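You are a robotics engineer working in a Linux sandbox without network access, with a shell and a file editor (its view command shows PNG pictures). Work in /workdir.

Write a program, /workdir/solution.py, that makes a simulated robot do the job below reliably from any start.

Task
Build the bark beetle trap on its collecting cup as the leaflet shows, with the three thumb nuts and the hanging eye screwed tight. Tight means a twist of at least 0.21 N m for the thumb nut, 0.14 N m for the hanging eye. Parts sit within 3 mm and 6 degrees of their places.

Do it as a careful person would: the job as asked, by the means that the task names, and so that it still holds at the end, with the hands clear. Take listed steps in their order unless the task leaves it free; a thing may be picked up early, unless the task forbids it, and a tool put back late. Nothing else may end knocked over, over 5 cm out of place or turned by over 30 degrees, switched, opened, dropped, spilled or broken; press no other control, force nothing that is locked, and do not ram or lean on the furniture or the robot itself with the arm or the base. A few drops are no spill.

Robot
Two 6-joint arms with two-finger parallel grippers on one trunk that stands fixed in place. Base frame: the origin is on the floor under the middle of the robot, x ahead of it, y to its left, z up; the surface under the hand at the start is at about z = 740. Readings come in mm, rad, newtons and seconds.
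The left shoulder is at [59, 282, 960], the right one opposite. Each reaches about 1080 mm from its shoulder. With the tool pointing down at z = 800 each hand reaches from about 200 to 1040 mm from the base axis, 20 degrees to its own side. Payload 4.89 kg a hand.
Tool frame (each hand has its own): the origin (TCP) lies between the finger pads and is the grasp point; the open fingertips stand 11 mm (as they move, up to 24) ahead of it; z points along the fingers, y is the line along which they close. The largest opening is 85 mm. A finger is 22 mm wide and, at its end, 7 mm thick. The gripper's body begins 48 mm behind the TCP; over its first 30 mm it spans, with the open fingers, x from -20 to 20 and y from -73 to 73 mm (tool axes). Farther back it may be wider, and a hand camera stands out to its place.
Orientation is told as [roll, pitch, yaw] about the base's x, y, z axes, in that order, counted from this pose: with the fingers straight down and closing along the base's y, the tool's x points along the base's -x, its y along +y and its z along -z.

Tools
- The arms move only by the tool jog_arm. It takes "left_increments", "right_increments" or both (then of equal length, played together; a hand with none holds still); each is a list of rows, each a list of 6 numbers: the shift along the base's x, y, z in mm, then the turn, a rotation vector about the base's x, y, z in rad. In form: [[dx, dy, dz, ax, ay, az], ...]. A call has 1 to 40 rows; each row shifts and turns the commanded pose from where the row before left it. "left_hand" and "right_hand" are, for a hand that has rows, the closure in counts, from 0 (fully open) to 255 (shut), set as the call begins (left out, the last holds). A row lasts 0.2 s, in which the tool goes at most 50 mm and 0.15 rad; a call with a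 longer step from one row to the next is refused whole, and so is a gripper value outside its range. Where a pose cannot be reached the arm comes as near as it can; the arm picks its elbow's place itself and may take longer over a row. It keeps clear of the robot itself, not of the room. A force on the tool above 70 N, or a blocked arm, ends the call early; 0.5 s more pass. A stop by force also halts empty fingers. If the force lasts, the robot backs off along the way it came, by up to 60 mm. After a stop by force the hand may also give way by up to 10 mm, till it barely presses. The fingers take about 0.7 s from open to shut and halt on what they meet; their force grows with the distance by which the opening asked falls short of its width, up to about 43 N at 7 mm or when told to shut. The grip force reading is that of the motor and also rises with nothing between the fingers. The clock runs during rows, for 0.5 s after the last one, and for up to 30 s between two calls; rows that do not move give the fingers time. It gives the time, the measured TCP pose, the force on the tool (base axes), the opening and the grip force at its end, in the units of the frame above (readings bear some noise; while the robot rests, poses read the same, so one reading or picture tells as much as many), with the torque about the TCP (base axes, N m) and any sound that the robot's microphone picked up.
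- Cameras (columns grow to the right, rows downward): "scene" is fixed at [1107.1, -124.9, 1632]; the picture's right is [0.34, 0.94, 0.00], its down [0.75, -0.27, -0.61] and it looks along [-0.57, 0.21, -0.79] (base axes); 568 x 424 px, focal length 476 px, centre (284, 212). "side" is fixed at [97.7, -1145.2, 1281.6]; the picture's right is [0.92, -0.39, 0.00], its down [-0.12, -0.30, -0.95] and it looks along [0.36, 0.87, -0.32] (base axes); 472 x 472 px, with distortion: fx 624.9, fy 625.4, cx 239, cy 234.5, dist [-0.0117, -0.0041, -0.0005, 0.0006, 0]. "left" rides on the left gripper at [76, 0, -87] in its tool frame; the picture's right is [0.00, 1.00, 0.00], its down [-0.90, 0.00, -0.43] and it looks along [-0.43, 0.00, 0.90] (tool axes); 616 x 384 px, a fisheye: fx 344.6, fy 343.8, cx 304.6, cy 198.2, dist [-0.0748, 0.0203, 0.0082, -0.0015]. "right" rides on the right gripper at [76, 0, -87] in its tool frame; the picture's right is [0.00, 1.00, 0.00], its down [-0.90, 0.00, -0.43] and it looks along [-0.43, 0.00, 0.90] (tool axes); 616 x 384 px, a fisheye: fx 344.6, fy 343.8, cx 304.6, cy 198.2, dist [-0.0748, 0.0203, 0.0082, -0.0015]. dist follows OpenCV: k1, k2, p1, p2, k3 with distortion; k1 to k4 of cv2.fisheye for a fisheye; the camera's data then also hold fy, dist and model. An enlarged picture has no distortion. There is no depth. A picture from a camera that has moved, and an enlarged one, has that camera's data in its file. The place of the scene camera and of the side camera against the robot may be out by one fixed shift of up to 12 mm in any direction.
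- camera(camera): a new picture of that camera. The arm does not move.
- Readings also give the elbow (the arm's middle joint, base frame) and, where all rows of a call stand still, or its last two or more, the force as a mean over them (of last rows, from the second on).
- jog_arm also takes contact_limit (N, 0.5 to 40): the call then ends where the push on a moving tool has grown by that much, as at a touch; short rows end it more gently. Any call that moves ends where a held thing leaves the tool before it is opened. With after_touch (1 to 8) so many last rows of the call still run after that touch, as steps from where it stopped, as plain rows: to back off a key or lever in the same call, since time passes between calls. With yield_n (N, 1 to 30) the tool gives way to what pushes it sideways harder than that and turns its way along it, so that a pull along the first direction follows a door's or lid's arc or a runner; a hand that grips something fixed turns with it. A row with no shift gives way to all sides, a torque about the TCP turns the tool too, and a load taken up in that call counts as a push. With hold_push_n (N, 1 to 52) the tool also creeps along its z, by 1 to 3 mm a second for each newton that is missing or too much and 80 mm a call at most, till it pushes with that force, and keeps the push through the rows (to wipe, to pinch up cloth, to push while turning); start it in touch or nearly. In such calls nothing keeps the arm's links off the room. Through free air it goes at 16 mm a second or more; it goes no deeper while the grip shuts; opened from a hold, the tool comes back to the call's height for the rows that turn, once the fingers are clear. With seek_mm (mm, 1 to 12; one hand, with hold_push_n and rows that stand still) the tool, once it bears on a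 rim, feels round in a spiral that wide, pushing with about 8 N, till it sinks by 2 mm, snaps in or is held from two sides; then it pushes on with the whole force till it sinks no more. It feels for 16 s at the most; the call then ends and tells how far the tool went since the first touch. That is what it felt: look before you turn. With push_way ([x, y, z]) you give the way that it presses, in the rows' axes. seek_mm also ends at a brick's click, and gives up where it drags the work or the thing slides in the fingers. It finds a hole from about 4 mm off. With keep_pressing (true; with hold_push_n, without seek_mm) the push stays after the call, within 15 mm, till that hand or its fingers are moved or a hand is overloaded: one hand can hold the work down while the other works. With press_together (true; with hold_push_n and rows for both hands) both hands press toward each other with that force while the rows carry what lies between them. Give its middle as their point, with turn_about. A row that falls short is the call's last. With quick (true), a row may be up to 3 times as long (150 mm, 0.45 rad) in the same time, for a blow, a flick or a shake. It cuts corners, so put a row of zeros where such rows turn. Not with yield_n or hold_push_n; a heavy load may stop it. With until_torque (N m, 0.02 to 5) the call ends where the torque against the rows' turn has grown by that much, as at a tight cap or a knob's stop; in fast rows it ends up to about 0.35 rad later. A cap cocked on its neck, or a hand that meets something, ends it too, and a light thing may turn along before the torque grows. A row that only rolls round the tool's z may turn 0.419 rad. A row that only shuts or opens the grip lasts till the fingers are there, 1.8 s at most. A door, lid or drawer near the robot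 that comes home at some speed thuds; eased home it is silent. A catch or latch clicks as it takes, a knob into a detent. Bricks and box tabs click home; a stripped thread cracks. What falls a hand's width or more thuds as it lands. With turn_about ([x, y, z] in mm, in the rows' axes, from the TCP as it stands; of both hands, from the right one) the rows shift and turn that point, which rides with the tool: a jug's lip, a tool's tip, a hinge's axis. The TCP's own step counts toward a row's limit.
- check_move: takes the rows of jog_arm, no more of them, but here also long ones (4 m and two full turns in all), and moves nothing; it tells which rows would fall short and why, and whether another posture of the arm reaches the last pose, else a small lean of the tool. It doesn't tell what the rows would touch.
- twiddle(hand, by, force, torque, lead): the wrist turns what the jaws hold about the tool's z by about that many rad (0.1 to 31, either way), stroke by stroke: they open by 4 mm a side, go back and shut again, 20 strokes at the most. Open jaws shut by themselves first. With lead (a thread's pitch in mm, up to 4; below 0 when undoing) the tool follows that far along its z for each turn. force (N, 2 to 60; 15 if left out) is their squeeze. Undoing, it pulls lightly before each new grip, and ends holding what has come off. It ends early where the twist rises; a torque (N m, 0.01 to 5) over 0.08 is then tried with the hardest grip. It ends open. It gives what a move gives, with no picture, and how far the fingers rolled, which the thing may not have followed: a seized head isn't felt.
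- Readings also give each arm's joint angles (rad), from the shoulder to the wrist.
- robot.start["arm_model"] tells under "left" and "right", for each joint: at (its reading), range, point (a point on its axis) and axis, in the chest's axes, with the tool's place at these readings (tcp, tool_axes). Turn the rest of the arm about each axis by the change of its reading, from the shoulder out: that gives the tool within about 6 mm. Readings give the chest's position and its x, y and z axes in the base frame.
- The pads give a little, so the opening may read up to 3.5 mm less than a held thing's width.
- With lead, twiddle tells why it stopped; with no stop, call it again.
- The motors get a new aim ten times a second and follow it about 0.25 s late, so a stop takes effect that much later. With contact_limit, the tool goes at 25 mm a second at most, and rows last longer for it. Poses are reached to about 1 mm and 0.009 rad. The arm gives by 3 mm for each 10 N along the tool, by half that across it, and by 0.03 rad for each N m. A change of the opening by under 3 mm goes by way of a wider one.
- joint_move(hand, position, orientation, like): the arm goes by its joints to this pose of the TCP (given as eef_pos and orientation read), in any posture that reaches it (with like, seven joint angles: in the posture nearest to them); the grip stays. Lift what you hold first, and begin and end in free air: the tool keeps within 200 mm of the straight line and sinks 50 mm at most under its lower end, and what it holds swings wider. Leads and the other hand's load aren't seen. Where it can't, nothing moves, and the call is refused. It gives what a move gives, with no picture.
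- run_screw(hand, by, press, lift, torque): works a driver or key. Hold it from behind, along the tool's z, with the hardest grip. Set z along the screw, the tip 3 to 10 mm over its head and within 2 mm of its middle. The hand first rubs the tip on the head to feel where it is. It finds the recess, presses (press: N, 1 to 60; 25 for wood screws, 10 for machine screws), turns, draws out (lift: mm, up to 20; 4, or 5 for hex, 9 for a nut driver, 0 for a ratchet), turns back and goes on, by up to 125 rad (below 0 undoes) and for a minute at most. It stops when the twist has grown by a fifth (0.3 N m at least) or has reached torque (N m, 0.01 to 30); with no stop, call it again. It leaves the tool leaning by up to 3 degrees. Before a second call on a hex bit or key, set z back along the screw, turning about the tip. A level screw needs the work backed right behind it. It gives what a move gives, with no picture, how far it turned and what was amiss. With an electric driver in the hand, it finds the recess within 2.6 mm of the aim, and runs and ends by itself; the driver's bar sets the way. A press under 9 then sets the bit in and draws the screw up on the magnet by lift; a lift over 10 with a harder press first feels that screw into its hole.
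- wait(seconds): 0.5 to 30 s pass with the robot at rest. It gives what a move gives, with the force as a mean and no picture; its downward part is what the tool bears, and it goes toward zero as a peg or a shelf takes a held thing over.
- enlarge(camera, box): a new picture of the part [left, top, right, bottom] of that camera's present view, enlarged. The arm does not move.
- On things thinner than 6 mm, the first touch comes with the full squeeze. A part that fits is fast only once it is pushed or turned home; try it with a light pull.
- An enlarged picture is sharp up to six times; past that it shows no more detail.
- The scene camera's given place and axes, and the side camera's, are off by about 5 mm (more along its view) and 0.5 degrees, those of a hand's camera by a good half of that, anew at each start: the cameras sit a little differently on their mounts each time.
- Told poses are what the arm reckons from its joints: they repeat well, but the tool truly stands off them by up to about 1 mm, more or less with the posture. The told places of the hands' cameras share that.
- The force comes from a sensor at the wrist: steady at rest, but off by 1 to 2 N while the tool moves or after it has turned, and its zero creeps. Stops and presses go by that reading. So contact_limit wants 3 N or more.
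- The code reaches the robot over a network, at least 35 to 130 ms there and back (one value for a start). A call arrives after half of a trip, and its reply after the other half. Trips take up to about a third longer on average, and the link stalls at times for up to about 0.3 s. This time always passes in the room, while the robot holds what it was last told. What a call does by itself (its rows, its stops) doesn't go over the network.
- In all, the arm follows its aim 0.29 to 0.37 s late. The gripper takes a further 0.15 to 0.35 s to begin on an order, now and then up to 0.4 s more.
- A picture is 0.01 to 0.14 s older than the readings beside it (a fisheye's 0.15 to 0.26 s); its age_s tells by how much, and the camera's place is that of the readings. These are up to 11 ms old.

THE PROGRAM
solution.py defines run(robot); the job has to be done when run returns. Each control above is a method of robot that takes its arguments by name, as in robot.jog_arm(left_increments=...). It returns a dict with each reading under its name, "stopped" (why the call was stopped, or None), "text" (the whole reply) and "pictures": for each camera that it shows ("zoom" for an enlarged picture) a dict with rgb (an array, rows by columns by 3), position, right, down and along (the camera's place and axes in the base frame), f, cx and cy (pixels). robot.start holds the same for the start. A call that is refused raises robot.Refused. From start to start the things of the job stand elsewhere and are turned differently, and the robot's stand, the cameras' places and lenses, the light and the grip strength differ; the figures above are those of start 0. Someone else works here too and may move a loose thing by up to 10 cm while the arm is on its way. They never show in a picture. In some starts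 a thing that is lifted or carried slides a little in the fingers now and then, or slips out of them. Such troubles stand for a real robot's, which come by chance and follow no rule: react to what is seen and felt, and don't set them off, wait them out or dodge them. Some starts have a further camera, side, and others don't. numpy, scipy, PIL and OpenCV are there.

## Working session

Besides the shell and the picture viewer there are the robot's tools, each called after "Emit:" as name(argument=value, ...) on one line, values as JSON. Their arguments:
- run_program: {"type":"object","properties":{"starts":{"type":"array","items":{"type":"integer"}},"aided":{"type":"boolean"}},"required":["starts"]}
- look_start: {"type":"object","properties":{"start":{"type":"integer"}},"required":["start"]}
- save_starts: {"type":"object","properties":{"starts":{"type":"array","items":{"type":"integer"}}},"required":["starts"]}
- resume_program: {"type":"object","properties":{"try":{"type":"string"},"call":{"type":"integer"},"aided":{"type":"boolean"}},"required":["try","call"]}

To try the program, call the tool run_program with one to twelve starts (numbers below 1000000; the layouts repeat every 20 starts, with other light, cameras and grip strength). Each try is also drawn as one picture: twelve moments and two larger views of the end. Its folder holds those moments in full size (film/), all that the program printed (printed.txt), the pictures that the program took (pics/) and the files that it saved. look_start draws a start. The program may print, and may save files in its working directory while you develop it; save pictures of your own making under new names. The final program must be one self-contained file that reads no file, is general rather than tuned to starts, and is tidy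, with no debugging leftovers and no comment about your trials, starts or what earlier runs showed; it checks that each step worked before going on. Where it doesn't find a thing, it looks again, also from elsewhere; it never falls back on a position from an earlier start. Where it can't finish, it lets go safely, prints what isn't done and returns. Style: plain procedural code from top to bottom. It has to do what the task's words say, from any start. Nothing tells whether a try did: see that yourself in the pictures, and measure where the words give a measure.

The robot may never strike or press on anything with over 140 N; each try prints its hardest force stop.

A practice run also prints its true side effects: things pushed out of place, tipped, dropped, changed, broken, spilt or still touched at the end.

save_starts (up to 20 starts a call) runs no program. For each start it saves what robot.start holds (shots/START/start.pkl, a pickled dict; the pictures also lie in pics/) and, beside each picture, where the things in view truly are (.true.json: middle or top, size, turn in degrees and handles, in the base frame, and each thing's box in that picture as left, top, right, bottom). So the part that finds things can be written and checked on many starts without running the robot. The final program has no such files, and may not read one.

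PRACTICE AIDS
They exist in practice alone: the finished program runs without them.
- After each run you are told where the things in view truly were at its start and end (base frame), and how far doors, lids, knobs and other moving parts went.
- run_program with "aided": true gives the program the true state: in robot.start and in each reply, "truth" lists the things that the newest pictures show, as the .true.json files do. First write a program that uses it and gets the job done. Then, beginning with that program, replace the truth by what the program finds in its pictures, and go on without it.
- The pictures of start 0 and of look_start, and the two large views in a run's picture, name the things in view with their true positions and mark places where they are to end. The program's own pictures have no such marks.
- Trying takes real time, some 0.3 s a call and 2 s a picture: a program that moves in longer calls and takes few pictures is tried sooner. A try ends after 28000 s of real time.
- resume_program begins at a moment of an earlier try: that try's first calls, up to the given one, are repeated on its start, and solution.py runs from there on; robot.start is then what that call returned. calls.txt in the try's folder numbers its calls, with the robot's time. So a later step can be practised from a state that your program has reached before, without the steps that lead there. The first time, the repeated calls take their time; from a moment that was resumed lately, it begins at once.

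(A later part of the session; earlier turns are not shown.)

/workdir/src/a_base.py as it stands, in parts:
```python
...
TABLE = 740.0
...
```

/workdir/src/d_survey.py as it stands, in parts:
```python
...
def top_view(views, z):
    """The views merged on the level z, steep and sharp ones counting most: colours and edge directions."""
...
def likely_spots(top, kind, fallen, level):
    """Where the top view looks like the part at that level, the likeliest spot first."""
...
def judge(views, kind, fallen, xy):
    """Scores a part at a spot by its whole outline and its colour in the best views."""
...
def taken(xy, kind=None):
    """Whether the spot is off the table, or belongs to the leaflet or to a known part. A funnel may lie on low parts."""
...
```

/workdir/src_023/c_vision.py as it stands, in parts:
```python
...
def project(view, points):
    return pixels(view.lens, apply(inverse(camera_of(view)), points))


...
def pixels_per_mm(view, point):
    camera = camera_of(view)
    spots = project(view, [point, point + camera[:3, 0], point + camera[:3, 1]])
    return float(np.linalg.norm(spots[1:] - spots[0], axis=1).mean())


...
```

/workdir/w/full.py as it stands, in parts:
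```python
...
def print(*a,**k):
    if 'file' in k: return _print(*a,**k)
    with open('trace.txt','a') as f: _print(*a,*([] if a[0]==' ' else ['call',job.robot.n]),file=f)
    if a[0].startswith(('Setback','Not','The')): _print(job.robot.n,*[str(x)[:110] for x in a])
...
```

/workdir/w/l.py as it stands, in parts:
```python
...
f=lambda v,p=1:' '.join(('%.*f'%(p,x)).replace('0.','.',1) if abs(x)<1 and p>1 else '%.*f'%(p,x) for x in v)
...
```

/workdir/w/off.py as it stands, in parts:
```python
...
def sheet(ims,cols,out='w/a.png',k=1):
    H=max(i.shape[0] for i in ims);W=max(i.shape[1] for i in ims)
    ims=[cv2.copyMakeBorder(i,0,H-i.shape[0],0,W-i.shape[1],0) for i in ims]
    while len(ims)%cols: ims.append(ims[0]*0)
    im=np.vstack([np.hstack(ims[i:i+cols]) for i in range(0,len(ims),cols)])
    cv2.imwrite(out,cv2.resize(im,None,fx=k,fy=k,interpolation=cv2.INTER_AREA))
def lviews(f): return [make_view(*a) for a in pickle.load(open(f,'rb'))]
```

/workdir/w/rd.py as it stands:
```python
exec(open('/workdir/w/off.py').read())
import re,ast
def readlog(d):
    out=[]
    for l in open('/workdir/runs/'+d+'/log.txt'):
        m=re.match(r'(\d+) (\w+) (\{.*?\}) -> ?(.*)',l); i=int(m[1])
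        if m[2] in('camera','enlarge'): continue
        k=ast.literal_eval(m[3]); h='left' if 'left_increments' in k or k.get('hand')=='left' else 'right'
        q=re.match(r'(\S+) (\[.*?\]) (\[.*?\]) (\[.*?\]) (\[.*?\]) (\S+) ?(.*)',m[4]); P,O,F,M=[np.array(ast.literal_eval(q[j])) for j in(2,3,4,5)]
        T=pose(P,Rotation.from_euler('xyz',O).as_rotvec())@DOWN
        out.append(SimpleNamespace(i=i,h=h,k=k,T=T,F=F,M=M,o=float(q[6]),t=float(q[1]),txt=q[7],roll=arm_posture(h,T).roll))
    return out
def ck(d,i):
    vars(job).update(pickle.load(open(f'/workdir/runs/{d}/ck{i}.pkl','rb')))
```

View /workdir/w/a.png

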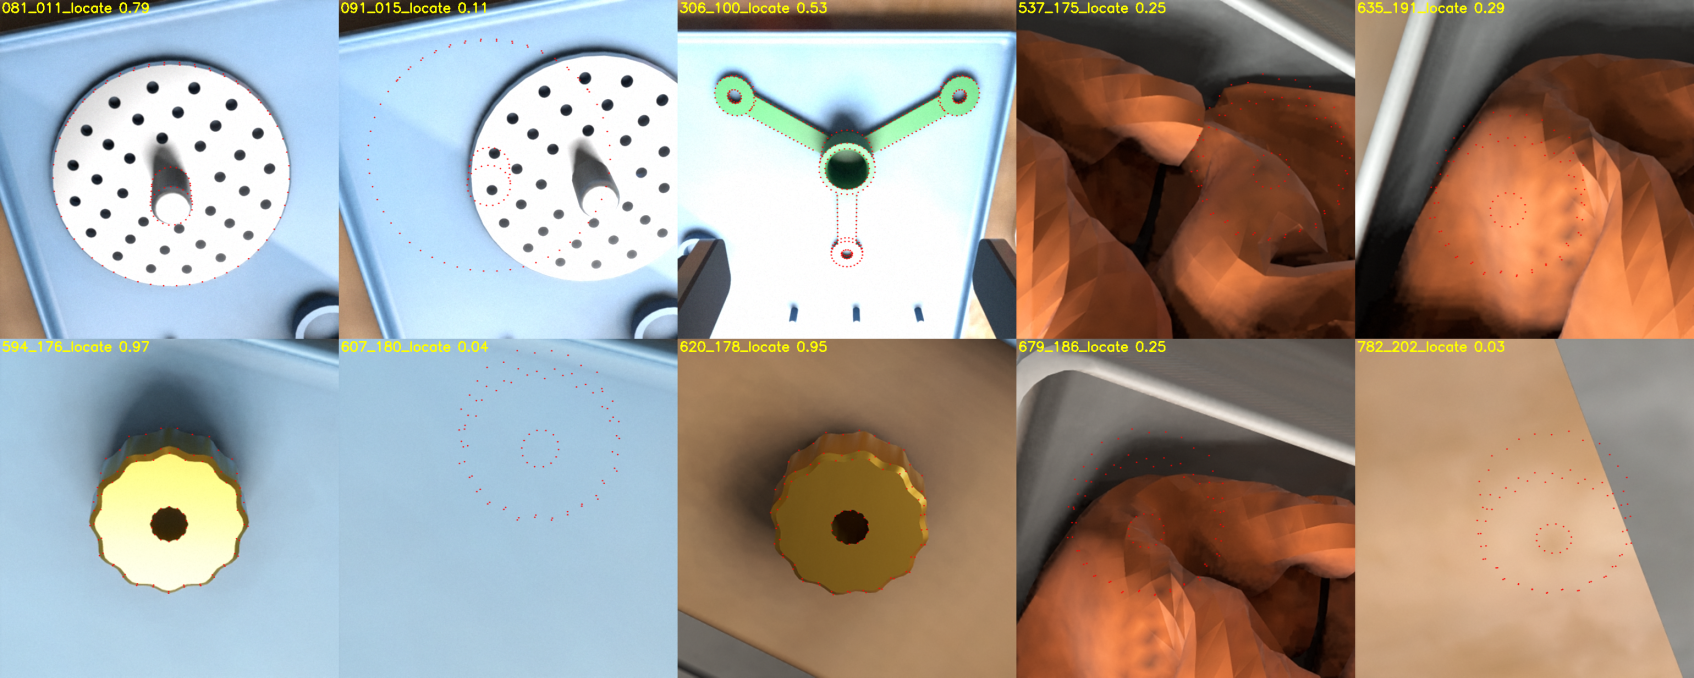

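```bash
cd /workdir; python3 w/l.py 024_start84 620 626 | cut -c1-200; python3 w/l.py 024_start81 556 560 | cut -c1-170; grep -h "found" runs/024_start8[124]/trace.txt | grep -v "cup\|sieve" | head -5 | cut -c1-200; cat > w/t5.py <<'E'
exec(open('/workdir/w/rd.py').read())
ims=[]; d='024_start85'; _t=tint_of; _s=search
def tint_of(v,form,f):
    t=_t(v,form,f); m=f[:3,3]; c=project(v,m)[0]; r=36*pixels_per_mm(v,m); print('     ',t,round(S[0],2))
    ims.append(cv2.resize(cv2.getRectSubPix(v.rgb[...,::-1].copy(),(int(2*r),int(2*r)),tuple(c)),(140,140))); return t
def search(*a):
    global S; S=_s(*a); return S
for n in (64,585,683):
    ck(d,f'r{n:03d}'); V=lviews(f'runs/{d}/views{n:03d}.pkl'); sp=likely_spots(top_view(V,TABLE+20),'nut',False,20); sp=np.array([x for x in sp[:200] if not taken(x)])
    for xy in ((530,80),(795,-91)):
        dd=np.linalg.norm(sp-xy,axis=1); print(n,xy,dd.argmin(),dd.min().round(1),judge(V,'nut',False,np.array(xy,float)).score)
sheet(ims,9)
E
python3 w/t5.py
```

```text
620 pic locate .95 [ .16 -.6 -1.23 -6.76 -5.76 -185.04]
621 R 2x[-0 -0 0|-0.01] o40 > 692.7 -394.6 850.1 | .00 -.01 -1.05 F 6 2 -5 M -.34 .73 .20 o 40.1  
622 R 3x[-0 -0 -63|-0.00]  > 692.4 -394.8 787.1 | .00 -.01 -1.05 F 6 2 -5 M -.26 .75 .19 o 40.1  
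623 R 8x[0 0 -17|0.00]  co5.0 > 692.2 -394.8 771.1 | .00 -.01 -1.05 F 0 0 0 M -.04 -.02 -.01 o 40.1  
624 R 1x[0 0 0|0.00] o0 > 692.2 -394.9 771.2 | .00 -.01 -1.05 F -0 -0 0 M .00 -.03 .00 o 25.9  
625 R 12x[0 0 315|0.00]  > 692.4 -395.5 981.6 | .00 -.01 -1.05 F 0 0 -0 M -.04 .05 -.02 o 0.0 heard: thud, thud  row 9 : the held thing left the tool; ## Setback: the right arm did not get where it wa
626 R 1x[0 0 0|0.00] o40 > 691.5 -394.9 982.3 | .01 -.01 -1.05 F 0 -0 0 M .00 .05 -.01 o 40.1  
556 R 3x[-0 -0 -59|0.00]  > 531.1 -229.7 791.1 | .00 -.01 -.17 F -0 -1 -0 M .11 -.03 -.01 o 40.4  
557 R 8x[-1 0 -16|-0.00]  co5.0 > 531.2 -229.8 774.9 | .00 -.01 -.17 F 0 -0 1 M .05 -.01 .01 o 40.4  
558 R 1x[0 0 0|0.00] o0 > 531.2 -229.8 774.9 | .00 -.01 -.17 F -0 0 1 M .03 -.06 .00 o 28.1  
559 R 12x[0 0 310|0.00]  > 531.5 -230.0 1019.8 | .00 -.01 -.17 F 2 -1 -0 M .16 .15 .02 o 0.0 heard: thud  row 10 : the held thing left the tool; ## Setback: the right arm
560 R 1x[0 0 0|0.00] o40 > 530.5 -229.7 1019.6 | .00 -.01 -.17 F 0 -1 0 M .09 .01 .00 o 40.0  
found nut(527,-239)0.84 call 574
found nut(666,-240)0.81 call 621
found call 640
found nut(861,641)0.35 eye(863,-382)0.58 call 676
found call 693
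      [1.   0.84 0.63] 0.05
64 (530, 80) 86 66.5 0.05067550018429756
      [1.   1.   0.64] 0.76
      [1.   0.99 0.67] 0.78
      [1.  1.  0.9] 0.62
64 (795, -91) 0 1.3 0.744586334768296
      [1.   0.81 0.6 ] 0.01
585 (530, 80) 42 68.9 0.010897910222411156
      [0.76 1.   0.84] 0.0
585 (795, -91) 13 21.0 0.0006424004153085249
      [1.   0.82 0.63] 0.01
683 (530, 80) 42 67.8 0.011176890693604946
      [0.7  1.   0.75] 0.12
683 (795, -91) 39 32.8 0.011790245933080545
```

View /workdir/w/a.png

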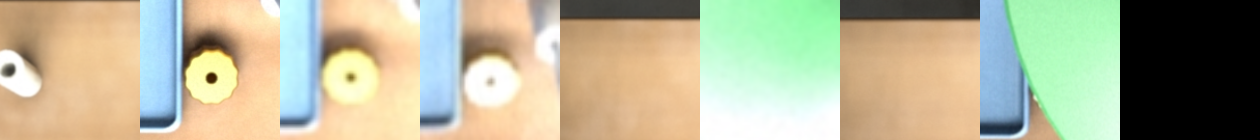

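```bash
cd /workdir && wc src/* && cat src/a_base.py src/b_shapes.py src/c_vision.py
```

```text
  127   472  3516 src/a_base.py
  123   875  6744 src/b_shapes.py
  208  1294 10289 src/c_vision.py
  298  2047 16435 src/d_survey.py
  276  1609 12403 src/e_arm.py
  174  1370  9625 src/f_plan.py
  361  2017 16559 src/g_handle.py
  172   890  7124 src/h_screw.py
 1739 10574 82695 total
"""Builds the bark beetle trap on its collecting cup, in the order of the leaflet.

Lengths are in mm and angles in rad. A pose is a 4 x 4 matrix. A part's own frame has its origin
in the middle of its underside and its z along its axis.
"""
from types import SimpleNamespace

import cv2
import numpy as np
from numpy.lib.stride_tricks import sliding_window_view
from scipy.optimize import least_squares
from scipy.spatial import KDTree
from scipy.spatial.transform import Rotation

HANDS = ("left", "right")
SIDE = {"left": 1.0, "right": -1.0}
OTHER = {"left": "right", "right": "left"}
TABLE = 740.0
TRAY_FLOOR = 4.0
THIRD = 2 * np.pi / 3
ROD_CIRCLE = 70.0
ROD_XY = [(ROD_CIRCLE * np.cos(i * THIRD), ROD_CIRCLE * np.sin(i * THIRD)) for i in range(3)]
ROD_TOP = 256.0
SLEEVE_TOP = 90.0
LUG_BOTTOM = 52.0
PLATE = 4.0
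STUD_TOP = 44.0
BOSS_TOP = 34.0
HEIGHT = {"cup": 60.0, "sieve": 24.0, "funnel": 56.0, "short": 40.0, "long": 50.0, "holder": 22.0,
          "vial": 40.0, "roof": STUD_TOP, "nut": 16.0, "eye": 46.0}
RADIUS = {"cup": 84.0, "sieve": 44.0, "funnel": 81.0, "short": 8.0, "long": 8.0, "holder": 81.0,
          "vial": 10.0, "roof": 84.0, "nut": 14.0, "eye": 17.5}
NAME = {"cup": "collecting cup", "sieve": "drain sieve", "funnel": "funnel", "short": "short spacer",
        "long": "long spacer", "holder": "lure holder", "vial": "lure vial", "roof": "roof", "nut": "thumb nut",
        "eye": "hanging eye"}
# Of the threaded parts: how far they screw down, and the twist (N m) that counts as tight.
THREAD = {"nut": 6.0, "eye": 3.0}
TIGHT = {"nut": 0.21, "eye": 0.14}

job = SimpleNamespace()


class Setback(Exception):
    """Something did not go as it should; the step may be tried again."""


class GiveUp(Exception):
    """A step has failed too often."""


# ---------------------------------------------------------------- geometry

def pose(position=(0, 0, 0), turn=(0, 0, 0)):
    result = np.eye(4)
    result[:3, :3] = Rotation.from_rotvec(turn).as_matrix()
    result[:3, 3] = position
    return result


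def yawed(angle):
    return pose(turn=(0, 0, angle))


def up(height):
    return pose((0, 0, height))


def apply(frame, points):
    return np.asarray(points, float) @ frame[:3, :3].T + frame[:3, 3]


def inverse(frame):
    return np.linalg.inv(frame)


def unit(vectors):
    return vectors / (np.linalg.norm(vectors, axis=-1, keepdims=True) + 1e-12)


def step_between(first, second):
    """The shift and the turn, in base axes, that lead from one pose to another."""
    turn = Rotation.from_matrix(second[:3, :3] @ first[:3, :3].T).as_rotvec()
    return np.r_[second[:3, 3] - first[:3, 3], turn]


def stepped(frame, step):
    result = pose(turn=step[3:]) @ frame
    result[:3, 3] = frame[:3, 3] + step[:3]
    return result


def apart(first, second):
    return float(np.linalg.norm(first[:2, 3] - second[:2, 3]))


def lean_of(frame):
    return float(np.arccos(np.clip(frame[2, 2], -1, 1)))


def levelled(frame):
    return pose(frame[:3, 3], (0, 0, np.arctan2(frame[1, 0], frame[0, 0])))


def at_height(frame, z):
    return up(z - frame[2, 3]) @ frame


def spins(frame, step, span=2 * np.pi):
    return [frame @ yawed(angle) for angle in np.arange(0, span - 0.01, step)]


def end_for_end(kind, frame):
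    return frame @ pose((0, 0, HEIGHT[kind]), (np.pi, 0, 0))


def stands(part):
    return lean_of(part.frame) < 0.1


def lies(part):
    return lean_of(part.frame) > 1.2


def middle_of(part):
    return apply(part.frame, (0, 0, HEIGHT[part.kind] / 2))


# ---------------------------------------------------------------- the shapes of the parts

def shape(drums=(), bores=(), rings=(), bars=(), solids=(), hoop=None, lobes=0.0):
    """Drums and the bores through them are (x, y, r, bottom, top); solids are drums that only hide edges.
    Rings (x, y, r, z) and bars (two points) are further edges; a hoop (z, radius, tube radius) stands upright.
    Lobes is the depth of twelve waves in the rings, as a share of their radius."""
    return SimpleNamespace(drums=list(drums), bores=list(bores), rings=list(rings), bars=list(bars),
                           solids=list(drums) + list(solids), hoop=hoop, lobes=lobes)


def at_rods(*figures, places=ROD_XY):
    return [(x, y, *figures) for x, y in places]


def spokes(inner, outer, half_width, z):
    return [apply(yawed(i * THIRD), [(inner, y, z), (outer, y, z)])
            for i in range(3) for y in (-half_width, half_width)]


def rods_shape(bare_from, places=ROD_XY, top=ROD_TOP):
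    return shape(drums=at_rods(3.0, bare_from, top - 2.0, places=places), rings=at_rods(2.0, top, places=places))


def spacer_shape(length):
    return shape(drums=[(0, 0, 8.0, 0, length)], rings=[(0, 0, 4.4, 0), (0, 0, 4.4, length)])


SHAPES = {
    "cup": shape(drums=at_rods(7.5, 4.0, SLEEVE_TOP) + rods_shape(SLEEVE_TOP).drums, solids=[(0, 0, 51.0, 0, 60.0)],
                 rings=[(0, 0, 52.0, 60.0), (0, 0, 46.7, 60.0)] + rods_shape(SLEEVE_TOP).rings),
    "sieve": shape(drums=[(0, 0, 7.0, 4.0, 23.0), (0, 0, 42.9, -0.5, 4.0)]),
    "funnel": shape(drums=[(0, 0, 55.0, 39.0, 56.0)] + at_rods(10.5, LUG_BOTTOM, 56.0),
                    bores=[(0, 0, 53.2, 41.0, 56.0)] + at_rods(3.7, 53.2, 56.0),
                    solids=[(0, 0, 52.0, 37.0, 40.0), (0, 0, 34.0, 24.0, 37.0), (0, 0, 15.5, 0, 24.0)]),
    "holder": shape(drums=[(0, 0, 15.0, 0, 22.0)] + at_rods(10.5, 0, PLATE), bores=at_rods(3.7, 1.2, PLATE),
                    bars=spokes(18, 60, 6.0, PLATE), rings=[(0, 0, 11.85, 22.0)]),
    "roof": shape(drums=[(0, 0, 12.8, 15.5, BOSS_TOP - 0.3), (0, 0, 84.0, 1, PLATE), (0, 0, 3.0, BOSS_TOP, STUD_TOP - 1.5)],
                  bores=at_rods(3.7, 1.0, 4.7), rings=[(0, 0, 2.0, STUD_TOP)]),
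    "short": spacer_shape(40.0),
    "long": spacer_shape(50.0),
    "vial": shape(drums=[(0, 0, 10.0, 0, 39.5)], rings=[(0, 0, 10.0, 28.0)]),
    "nut": shape(drums=[(0, 0, 13.4, 4.0, 15.0)], rings=[(0, 0, 3.1, 16.0)]),
    "eye": shape(drums=[(0, 0, 11.0, 0, 12.0)], hoop=(29.0, 13.5, 4.0)),
}
CLOSE_SHAPES = dict(SHAPES, nut=shape(rings=[(0, 0, 3.2, 16.0), (0, 0, 12.6, 16.0), (0, 0, 13.45, 15.0), (0, 0, 13.45, 4.0)],
                                      solids=[(0, 0, 12.8, 4.0, 15.0)], lobes=0.04))


def trap_shape():
    """The cup with all that has been fitted to it."""
    whole = shape()
    for kind, (dx, dy, dz) in [("cup", (0, 0, 0))] + [(part.kind, part.seat[:3, 3]) for part in job.fitted]:
        whole.bars += [bar + (dx, dy, dz) for bar in SHAPES[kind].bars]
        for name in ("drums", "bores", "rings", "solids"):
            getattr(whole, name).extend((x + dx, y + dy, radius, *(z + dz for z in levels))
                                        for x, y, radius, *levels in getattr(SHAPES[kind], name))
    return whole


def hidden_by(form, points, eye):
    """Which points the form's solids hide from the eye; all in the form's frame."""
    hidden = np.zeros(len(points), bool)
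    rays = eye - points + 1e-9
    for x, y, radius, bottom, top in form.solids:
        start = points[:, :2] - (x, y)
        a = (rays[:, :2] ** 2).sum(1)
        b = (start * rays[:, :2]).sum(1)
        root = np.sqrt(np.maximum(b * b - a * ((start ** 2).sum(1) - (radius - 0.05) ** 2), 0))
        caps = np.sort((np.array([[bottom + 0.05], [top - 0.05]]) - points[:, 2]) / rays[:, 2], axis=0)
        enters = np.maximum(np.maximum((-b - root) / a, caps[0]), 0)
        leaves = np.minimum(np.minimum((-b + root) / a, caps[1]), 1)
        blocked = enters < leaves
        for bore in form.bores:
            if bottom <= bore[3] < top and np.hypot(bore[0] - x, bore[1] - y) + bore[2] < radius:
                ends = points[:, :2] + np.array([enters, leaves])[..., None] * rays[:, :2]
                blocked &= np.linalg.norm(ends - bore[:2], axis=2).max(0) > bore[2] + 0.01
        hidden |= blocked
    if form.hoop:
        offsets = hoop_line(form.hoop, 24)[0][None] - points[:, None]
        along = np.maximum((offsets * unit(rays)[:, None]).sum(2), 0)
        gaps = np.linalg.norm(offsets - along[..., None] * unit(rays)[:, None], axis=2)
        hidden |= gaps.min(1) < form.hoop[2] - 0.2
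    return hidden


def hoop_line(hoop, count):
    angles = np.linspace(0, 2 * np.pi, count, endpoint=False)
    cos, sin = np.cos(angles), np.sin(angles)
    return np.c_[hoop[1] * cos, 0 * cos, hoop[0] + hoop[1] * sin], np.c_[-sin, 0 * cos, cos]


def outline(form, eye, spacing):
    """Points on the edges that the eye sees, with their directions; all in the form's frame."""
    points, directions = [], []
    rings = form.rings + [(x, y, radius, z) for x, y, radius, *ends in form.drums + form.bores for z in ends]
    bars = list(form.bars)
    for x, y, radius, bottom, top in form.drums:
        distance = np.hypot(eye[0] - x, eye[1] - y)
        if distance > 1.5 * radius:
            for sign in (-1, 1):
                angle = np.arctan2(eye[1] - y, eye[0] - x) + sign * np.arccos(radius / distance)
                foot = (x + radius * np.cos(angle), y + radius * np.sin(angle))
                bars.append(np.array([(*foot, bottom), (*foot, top)]))
    for x, y, radius, z in rings:
        angles = np.linspace(0, 2 * np.pi, max(14, int(20 * np.sqrt(radius) / spacing)), endpoint=False)
        cos, sin = np.cos(angles), np.sin(angles)
        radii, slope = radius * (1 + form.lobes * np.cos(12 * angles)), -12 * form.lobes * np.sin(12 * angles)
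        points.append(np.c_[x + radii * cos, y + radii * sin, z + 0 * cos])
        directions.append(unit(np.c_[slope * cos - sin, slope * sin + cos, 0 * cos]))
    for start, end in bars:
        count = int(np.linalg.norm(np.cross(end - start, unit(eye - end))) / spacing) + 1
        points.append(start + np.outer((np.arange(count) + 0.5) / count, end - start))
        directions.append(np.tile(unit(end - start), (count, 1)))
    if form.hoop:
        middles, tangents = hoop_line(form.hoop, int(2 * np.pi * form.hoop[1] / spacing))
        for sign in (-1, 1):
            points.append(middles + sign * form.hoop[2] * unit(np.cross(tangents, eye - middles)))
            directions.append(tangents)
    points, directions = np.vstack(points), np.vstack(directions)
    seen = ~hidden_by(form, points, eye)
    return points[seen], directions[seen]


# ---------------------------------------------------------------- measuring in pictures

def fingertip(opening):
    """How far the fingertips stand ahead of the TCP."""
    return np.sqrt(57.0 ** 2 - (opening / 2 - 5.0) ** 2) - 32.0


def make_view(picture, hand, tool, opening):
    return SimpleNamespace(lens=picture, rgb=picture["rgb"], hand=hand, tool=tool, opening=opening, fields={})


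def camera_of(view):
    return view.tool @ job.mount[view.hand]


def pixels(lens, points):
    """Where points, given in the camera's frame, fall in its picture."""
    x, y, z = np.atleast_2d(points).T
    if lens.get("model") == "fisheye":
        radius = np.hypot(x, y) + 1e-9
        angle = np.arctan2(radius, z)
        scale = angle * np.polyval([*lens["dist"][::-1], 1.0], np.minimum(angle, 1.3) ** 2) / radius
    else:
        scale = 1 / np.maximum(z, 1.0)
    return np.c_[lens["cx"] + lens["f"] * x * scale, lens["cy"] + lens.get("fy", lens["f"]) * y * scale] - 0.5


def project(view, points):
    return pixels(view.lens, apply(inverse(camera_of(view)), points))


def in_sight(view, points):
    """Which points lie inside the picture and are not behind a finger."""
    spots = project(view, points)
    seen = np.all((spots > 3) & (spots < np.array(view.rgb.shape[1::-1]) - 4), axis=1)
    to_tool = inverse(view.tool)
    start = apply(to_tool, points)
    rays = apply(to_tool, camera_of(view)[:3, 3]) - start + 1e-9
    half, tip = view.opening / 2, fingertip(view.opening)
    for sign in (-1, 1):
        for box in ([(-12, sign * (half + 0.3), tip - 38), (12, sign * (half + 13), tip + 1)],
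                    [(-20, sign * half, -90), (20, sign * (half + 40), tip - 38)]):
            cuts = np.sort((np.array(box)[:, None] - start) / rays, axis=0)
            seen &= np.maximum(cuts[0].max(1), 0) > cuts[1].min(1)
    return seen


def edges_in_view(view, form, frame, spacing, screens=()):
    """The visible edge points (in the form's frame), their pixels and their normals in the picture."""
    eye = camera_of(view)[:3, 3]
    points, directions = outline(form, apply(inverse(frame), eye), spacing)
    placed = apply(frame, points)
    seen = in_sight(view, placed)
    for other, other_frame in screens:
        seen &= ~hidden_by(other, apply(inverse(other_frame), placed), apply(inverse(other_frame), eye))
    spots = project(view, placed)
    along = unit(project(view, apply(frame, points + 0.1 * directions)) - spots)
    return points[seen], spots[seen], np.c_[-along[:, 1], along[:, 0]][seen]


def pixels_per_mm(view, point):
    camera = camera_of(view)
    spots = project(view, [point, point + camera[:3, 0], point + camera[:3, 1]])
    return float(np.linalg.norm(spots[1:] - spots[0], axis=1).mean())


def gradients(rgb, blur):
    smooth = cv2.GaussianBlur(rgb.astype(np.float32), (0, 0), blur)
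    return cv2.Sobel(smooth, cv2.CV_32F, 1, 0) / 8, cv2.Sobel(smooth, cv2.CV_32F, 0, 1) / 8


def direction_field(rgb):
    """The edge normal at each pixel as cosine and sine of twice its angle; short where the edge is faint."""
    gx, gy = gradients(rgb, 0.7)
    xx, yy, xy = (gx * gx).sum(2), (gy * gy).sum(2), (gx * gy).sum(2)
    faint = 10 + 0.3 * cv2.blur(rgb.max(2).astype(np.float32), (5, 5))
    return np.dstack([xx - yy, 2 * xy]) / (xx + yy + faint)[..., None]


def shrunk_field(view, shrink):
    if shrink not in view.fields:
        small = cv2.resize(view.rgb, None, fx=1 / shrink, fy=1 / shrink, interpolation=cv2.INTER_AREA)
        view.fields[shrink] = direction_field(small)
    return view.fields[shrink]


def doubled(normals):
    """Edge normals in the form of the direction field, weighted to give a mean."""
    return np.c_[normals[:, 0] ** 2 - normals[:, 1] ** 2, 2 * normals[:, 0] * normals[:, 1]] / len(normals)


def edge_response(field, offsets, normals):
    """At each pixel, how well the field agrees with edges at these offsets from it."""
    size = int(np.abs(offsets).max()) + 2
    kernel = np.zeros((2 * size + 1, 2 * size + 1, 2), np.float32)
    cols, rows = (np.rint(offsets).astype(int) + size).T
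    np.add.at(kernel, (rows, cols), doubled(normals))
    return sum(cv2.filter2D(field[..., i], -1, kernel[..., i], borderType=cv2.BORDER_CONSTANT) for i in (0, 1))


def search(view, form, guesses, reach, grain=0.6):
    """Slides each guessed pose level by up to reach; gives the best score and its pose."""
    best = (0.0, guesses[0])
    for guess in guesses:
        points, spots, normals = edges_in_view(view, form, guess, max(2.0, 2 * grain))
        if len(points) < 10:
            continue
        middle = apply(guess, points.mean(0))
        scale = pixels_per_mm(view, middle)
        shrink = max(1, int(round(grain * scale)))
        span = int(1.2 * reach * scale / shrink) + 1
        field = cv2.copyMakeBorder(shrunk_field(view, shrink), span, span + 1, span, span + 1, cv2.BORDER_CONSTANT)
        cols, rows = ((spots + 0.5) / shrink).astype(int).T
        patches = sliding_window_view(field, (2 * span + 1, 2 * span + 1, 2))[rows, cols, 0]
        response = (patches.reshape(len(points), -1, 2) @ np.float32(doubled(normals))[..., None]).sum((0, 2))
        slopes = (project(view, middle + np.eye(3)[:2]) - project(view, middle)) / shrink
        shifts = (np.indices(patches.shape[1:3])[::-1].reshape(2, -1).T - span) @ inverse(slopes)
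        peak = np.argmax(response - 2 * (np.linalg.norm(shifts, axis=1) > reach))
        if response[peak] > best[0]:
            best = (float(response[peak]), pose((*shifts[peak], 0)) @ guess)
    return best


def match_edges(view, form, frame, span, screens=()):
    """For each edge point of the form, the nearest clear edge of the picture within span mm of it."""
    points, spots, normals = edges_in_view(view, form, frame, 0.7, screens)
    if len(points) == 0:
        return SimpleNamespace(view=view, points=points, spots=spots, normals=normals, scale=1.0, expected=1)
    scale = pixels_per_mm(view, apply(frame, points.mean(0)))
    if "gradients" not in view.fields:
        view.fields["gradients"] = gradients(view.rgb, 1.0)
    width = max(2.5, span * scale)
    offsets = np.arange(-np.ceil(width) - 0.5, np.ceil(width) + 0.6, 0.5)
    samples = (spots[:, None] + offsets[:, None] * normals[:, None]).astype(np.float32)
    gx, gy = (cv2.remap(g, samples, None, cv2.INTER_CUBIC) for g in view.fields["gradients"])
    nx, ny = normals[:, 0, None, None], normals[:, 1, None, None]
    across = np.linalg.norm(gx * nx + gy * ny, axis=2)
    along = np.linalg.norm(gy * nx - gx * ny, axis=2)
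    before, here, after = across[:, :-2], across[:, 1:-1], across[:, 2:]
    is_edge = (here >= before) & (here > after) & (here > 2.0) & (here > 1.5 * along[:, 1:-1])
    merit = is_edge * here / (here + 8.0) * np.exp(-(offsets[1:-1] / width) ** 2)
    pick = (np.arange(len(points)), merit.argmax(1))
    fine = 0.25 * (before - after)[pick] / np.minimum((before + after - 2 * here)[pick], -1e-6)
    spots = spots + (offsets[1:-1][pick[1]] + fine)[:, None] * normals
    found = merit[pick] > 0
    return SimpleNamespace(view=view, points=points[found], spots=spots[found], normals=normals[found],
                           scale=scale, expected=len(points))


def misfit(match, frame):
    """The distances in mm between the form's edges and those matched to them."""
    return ((project(match.view, apply(frame, match.points)) - match.spots) * match.normals).sum(1) / match.scale


def weighed(matches, frame, span):
    """All misfits, scaled to count as a few dozen independent ones; those far out count little."""
    errors = np.concatenate([misfit(match, frame) for match in matches])
    return errors / np.hypot(span / 4, errors / 2) * 5 / np.sqrt(len(errors) + 25)


def agreement(matches, frame):
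    """The share of the form's edges that the pictures show where they should be."""
    close = sum((np.abs(misfit(match, frame)) < max(0.3, 0.8 / match.scale)).sum() for match in matches)
    return close / max(30, sum(match.expected for match in matches))


def explore(view, form, frame, freedom, pivot, screens):
    """Tries many poses within the freedom on ever finer pictures; gives the best one in units of the freedom."""
    points, spots, normals = edges_in_view(view, form, frame, 2.0, screens)
    if len(points) < 10:
        return np.zeros(6)
    scale = pixels_per_mm(view, apply(frame, points.mean(0)))
    local = apply(inverse(pivot) @ frame, points)

    def spots_at(trials):
        steps = trials * freedom
        placed = local @ Rotation.from_rotvec(-steps[:, 3:]).as_matrix() + steps[:, None, :3]
        return project(view, apply(pivot, placed.reshape(-1, 3))).reshape(len(trials), -1, 2)

    slopes = ((spots_at(0.1 * np.eye(6)) - spots) * normals).sum(2) / (0.1 * scale)
    random = np.random.default_rng(0)
    trials = 1.5 * random.normal(size=(1500, 6))
    for grain in (1.6, 1.2, 0.9, 0.7, 0.5, 0.4, 0.3):
        shrink = max(1, int(round(scale * grain)))
        cells = np.float32((spots_at(trials) + 0.5) / shrink - 0.5)
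        scores = (cv2.remap(shrunk_field(view, shrink), cells, None, cv2.INTER_LINEAR) * doubled(normals)).sum((1, 2))
        best = trials[np.argsort(0.004 * (trials ** 2).sum(1) - scores)[:30]]
        spread = inverse(slopes @ slopes.T / len(points) / (0.35 * grain) ** 2 + 4 * np.eye(6))
        trials = np.vstack([best, np.repeat(best, 20, axis=0) + random.multivariate_normal(np.zeros(6), spread, 600)])
    return best[0]


def fit(view, form, frame, freedom, screens=(), pivot=None, near=False):
    """Fits the form to the picture's edges; gives the pose and its agreement with them.
    Freedom is how far it is likely to have shifted along and turned about the pivot's axes."""
    pivot = pose(frame[:3, 3]) if pivot is None else pivot
    local = inverse(pivot) @ frame

    def moved(values):
        return pivot @ pose(*np.split(values * freedom, 2)) @ local

    values = np.zeros(6) if near else explore(view, form, frame, freedom, pivot, screens)
    for span in (0.8, 0.5, 0.35):
        matches = [match_edges(view, form, moved(values), span, screens)]
        values = least_squares(lambda v: np.r_[weighed(matches, moved(v), span), v], values, method="lm").x
    return moved(values), agreement(matches, moved(values))
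```

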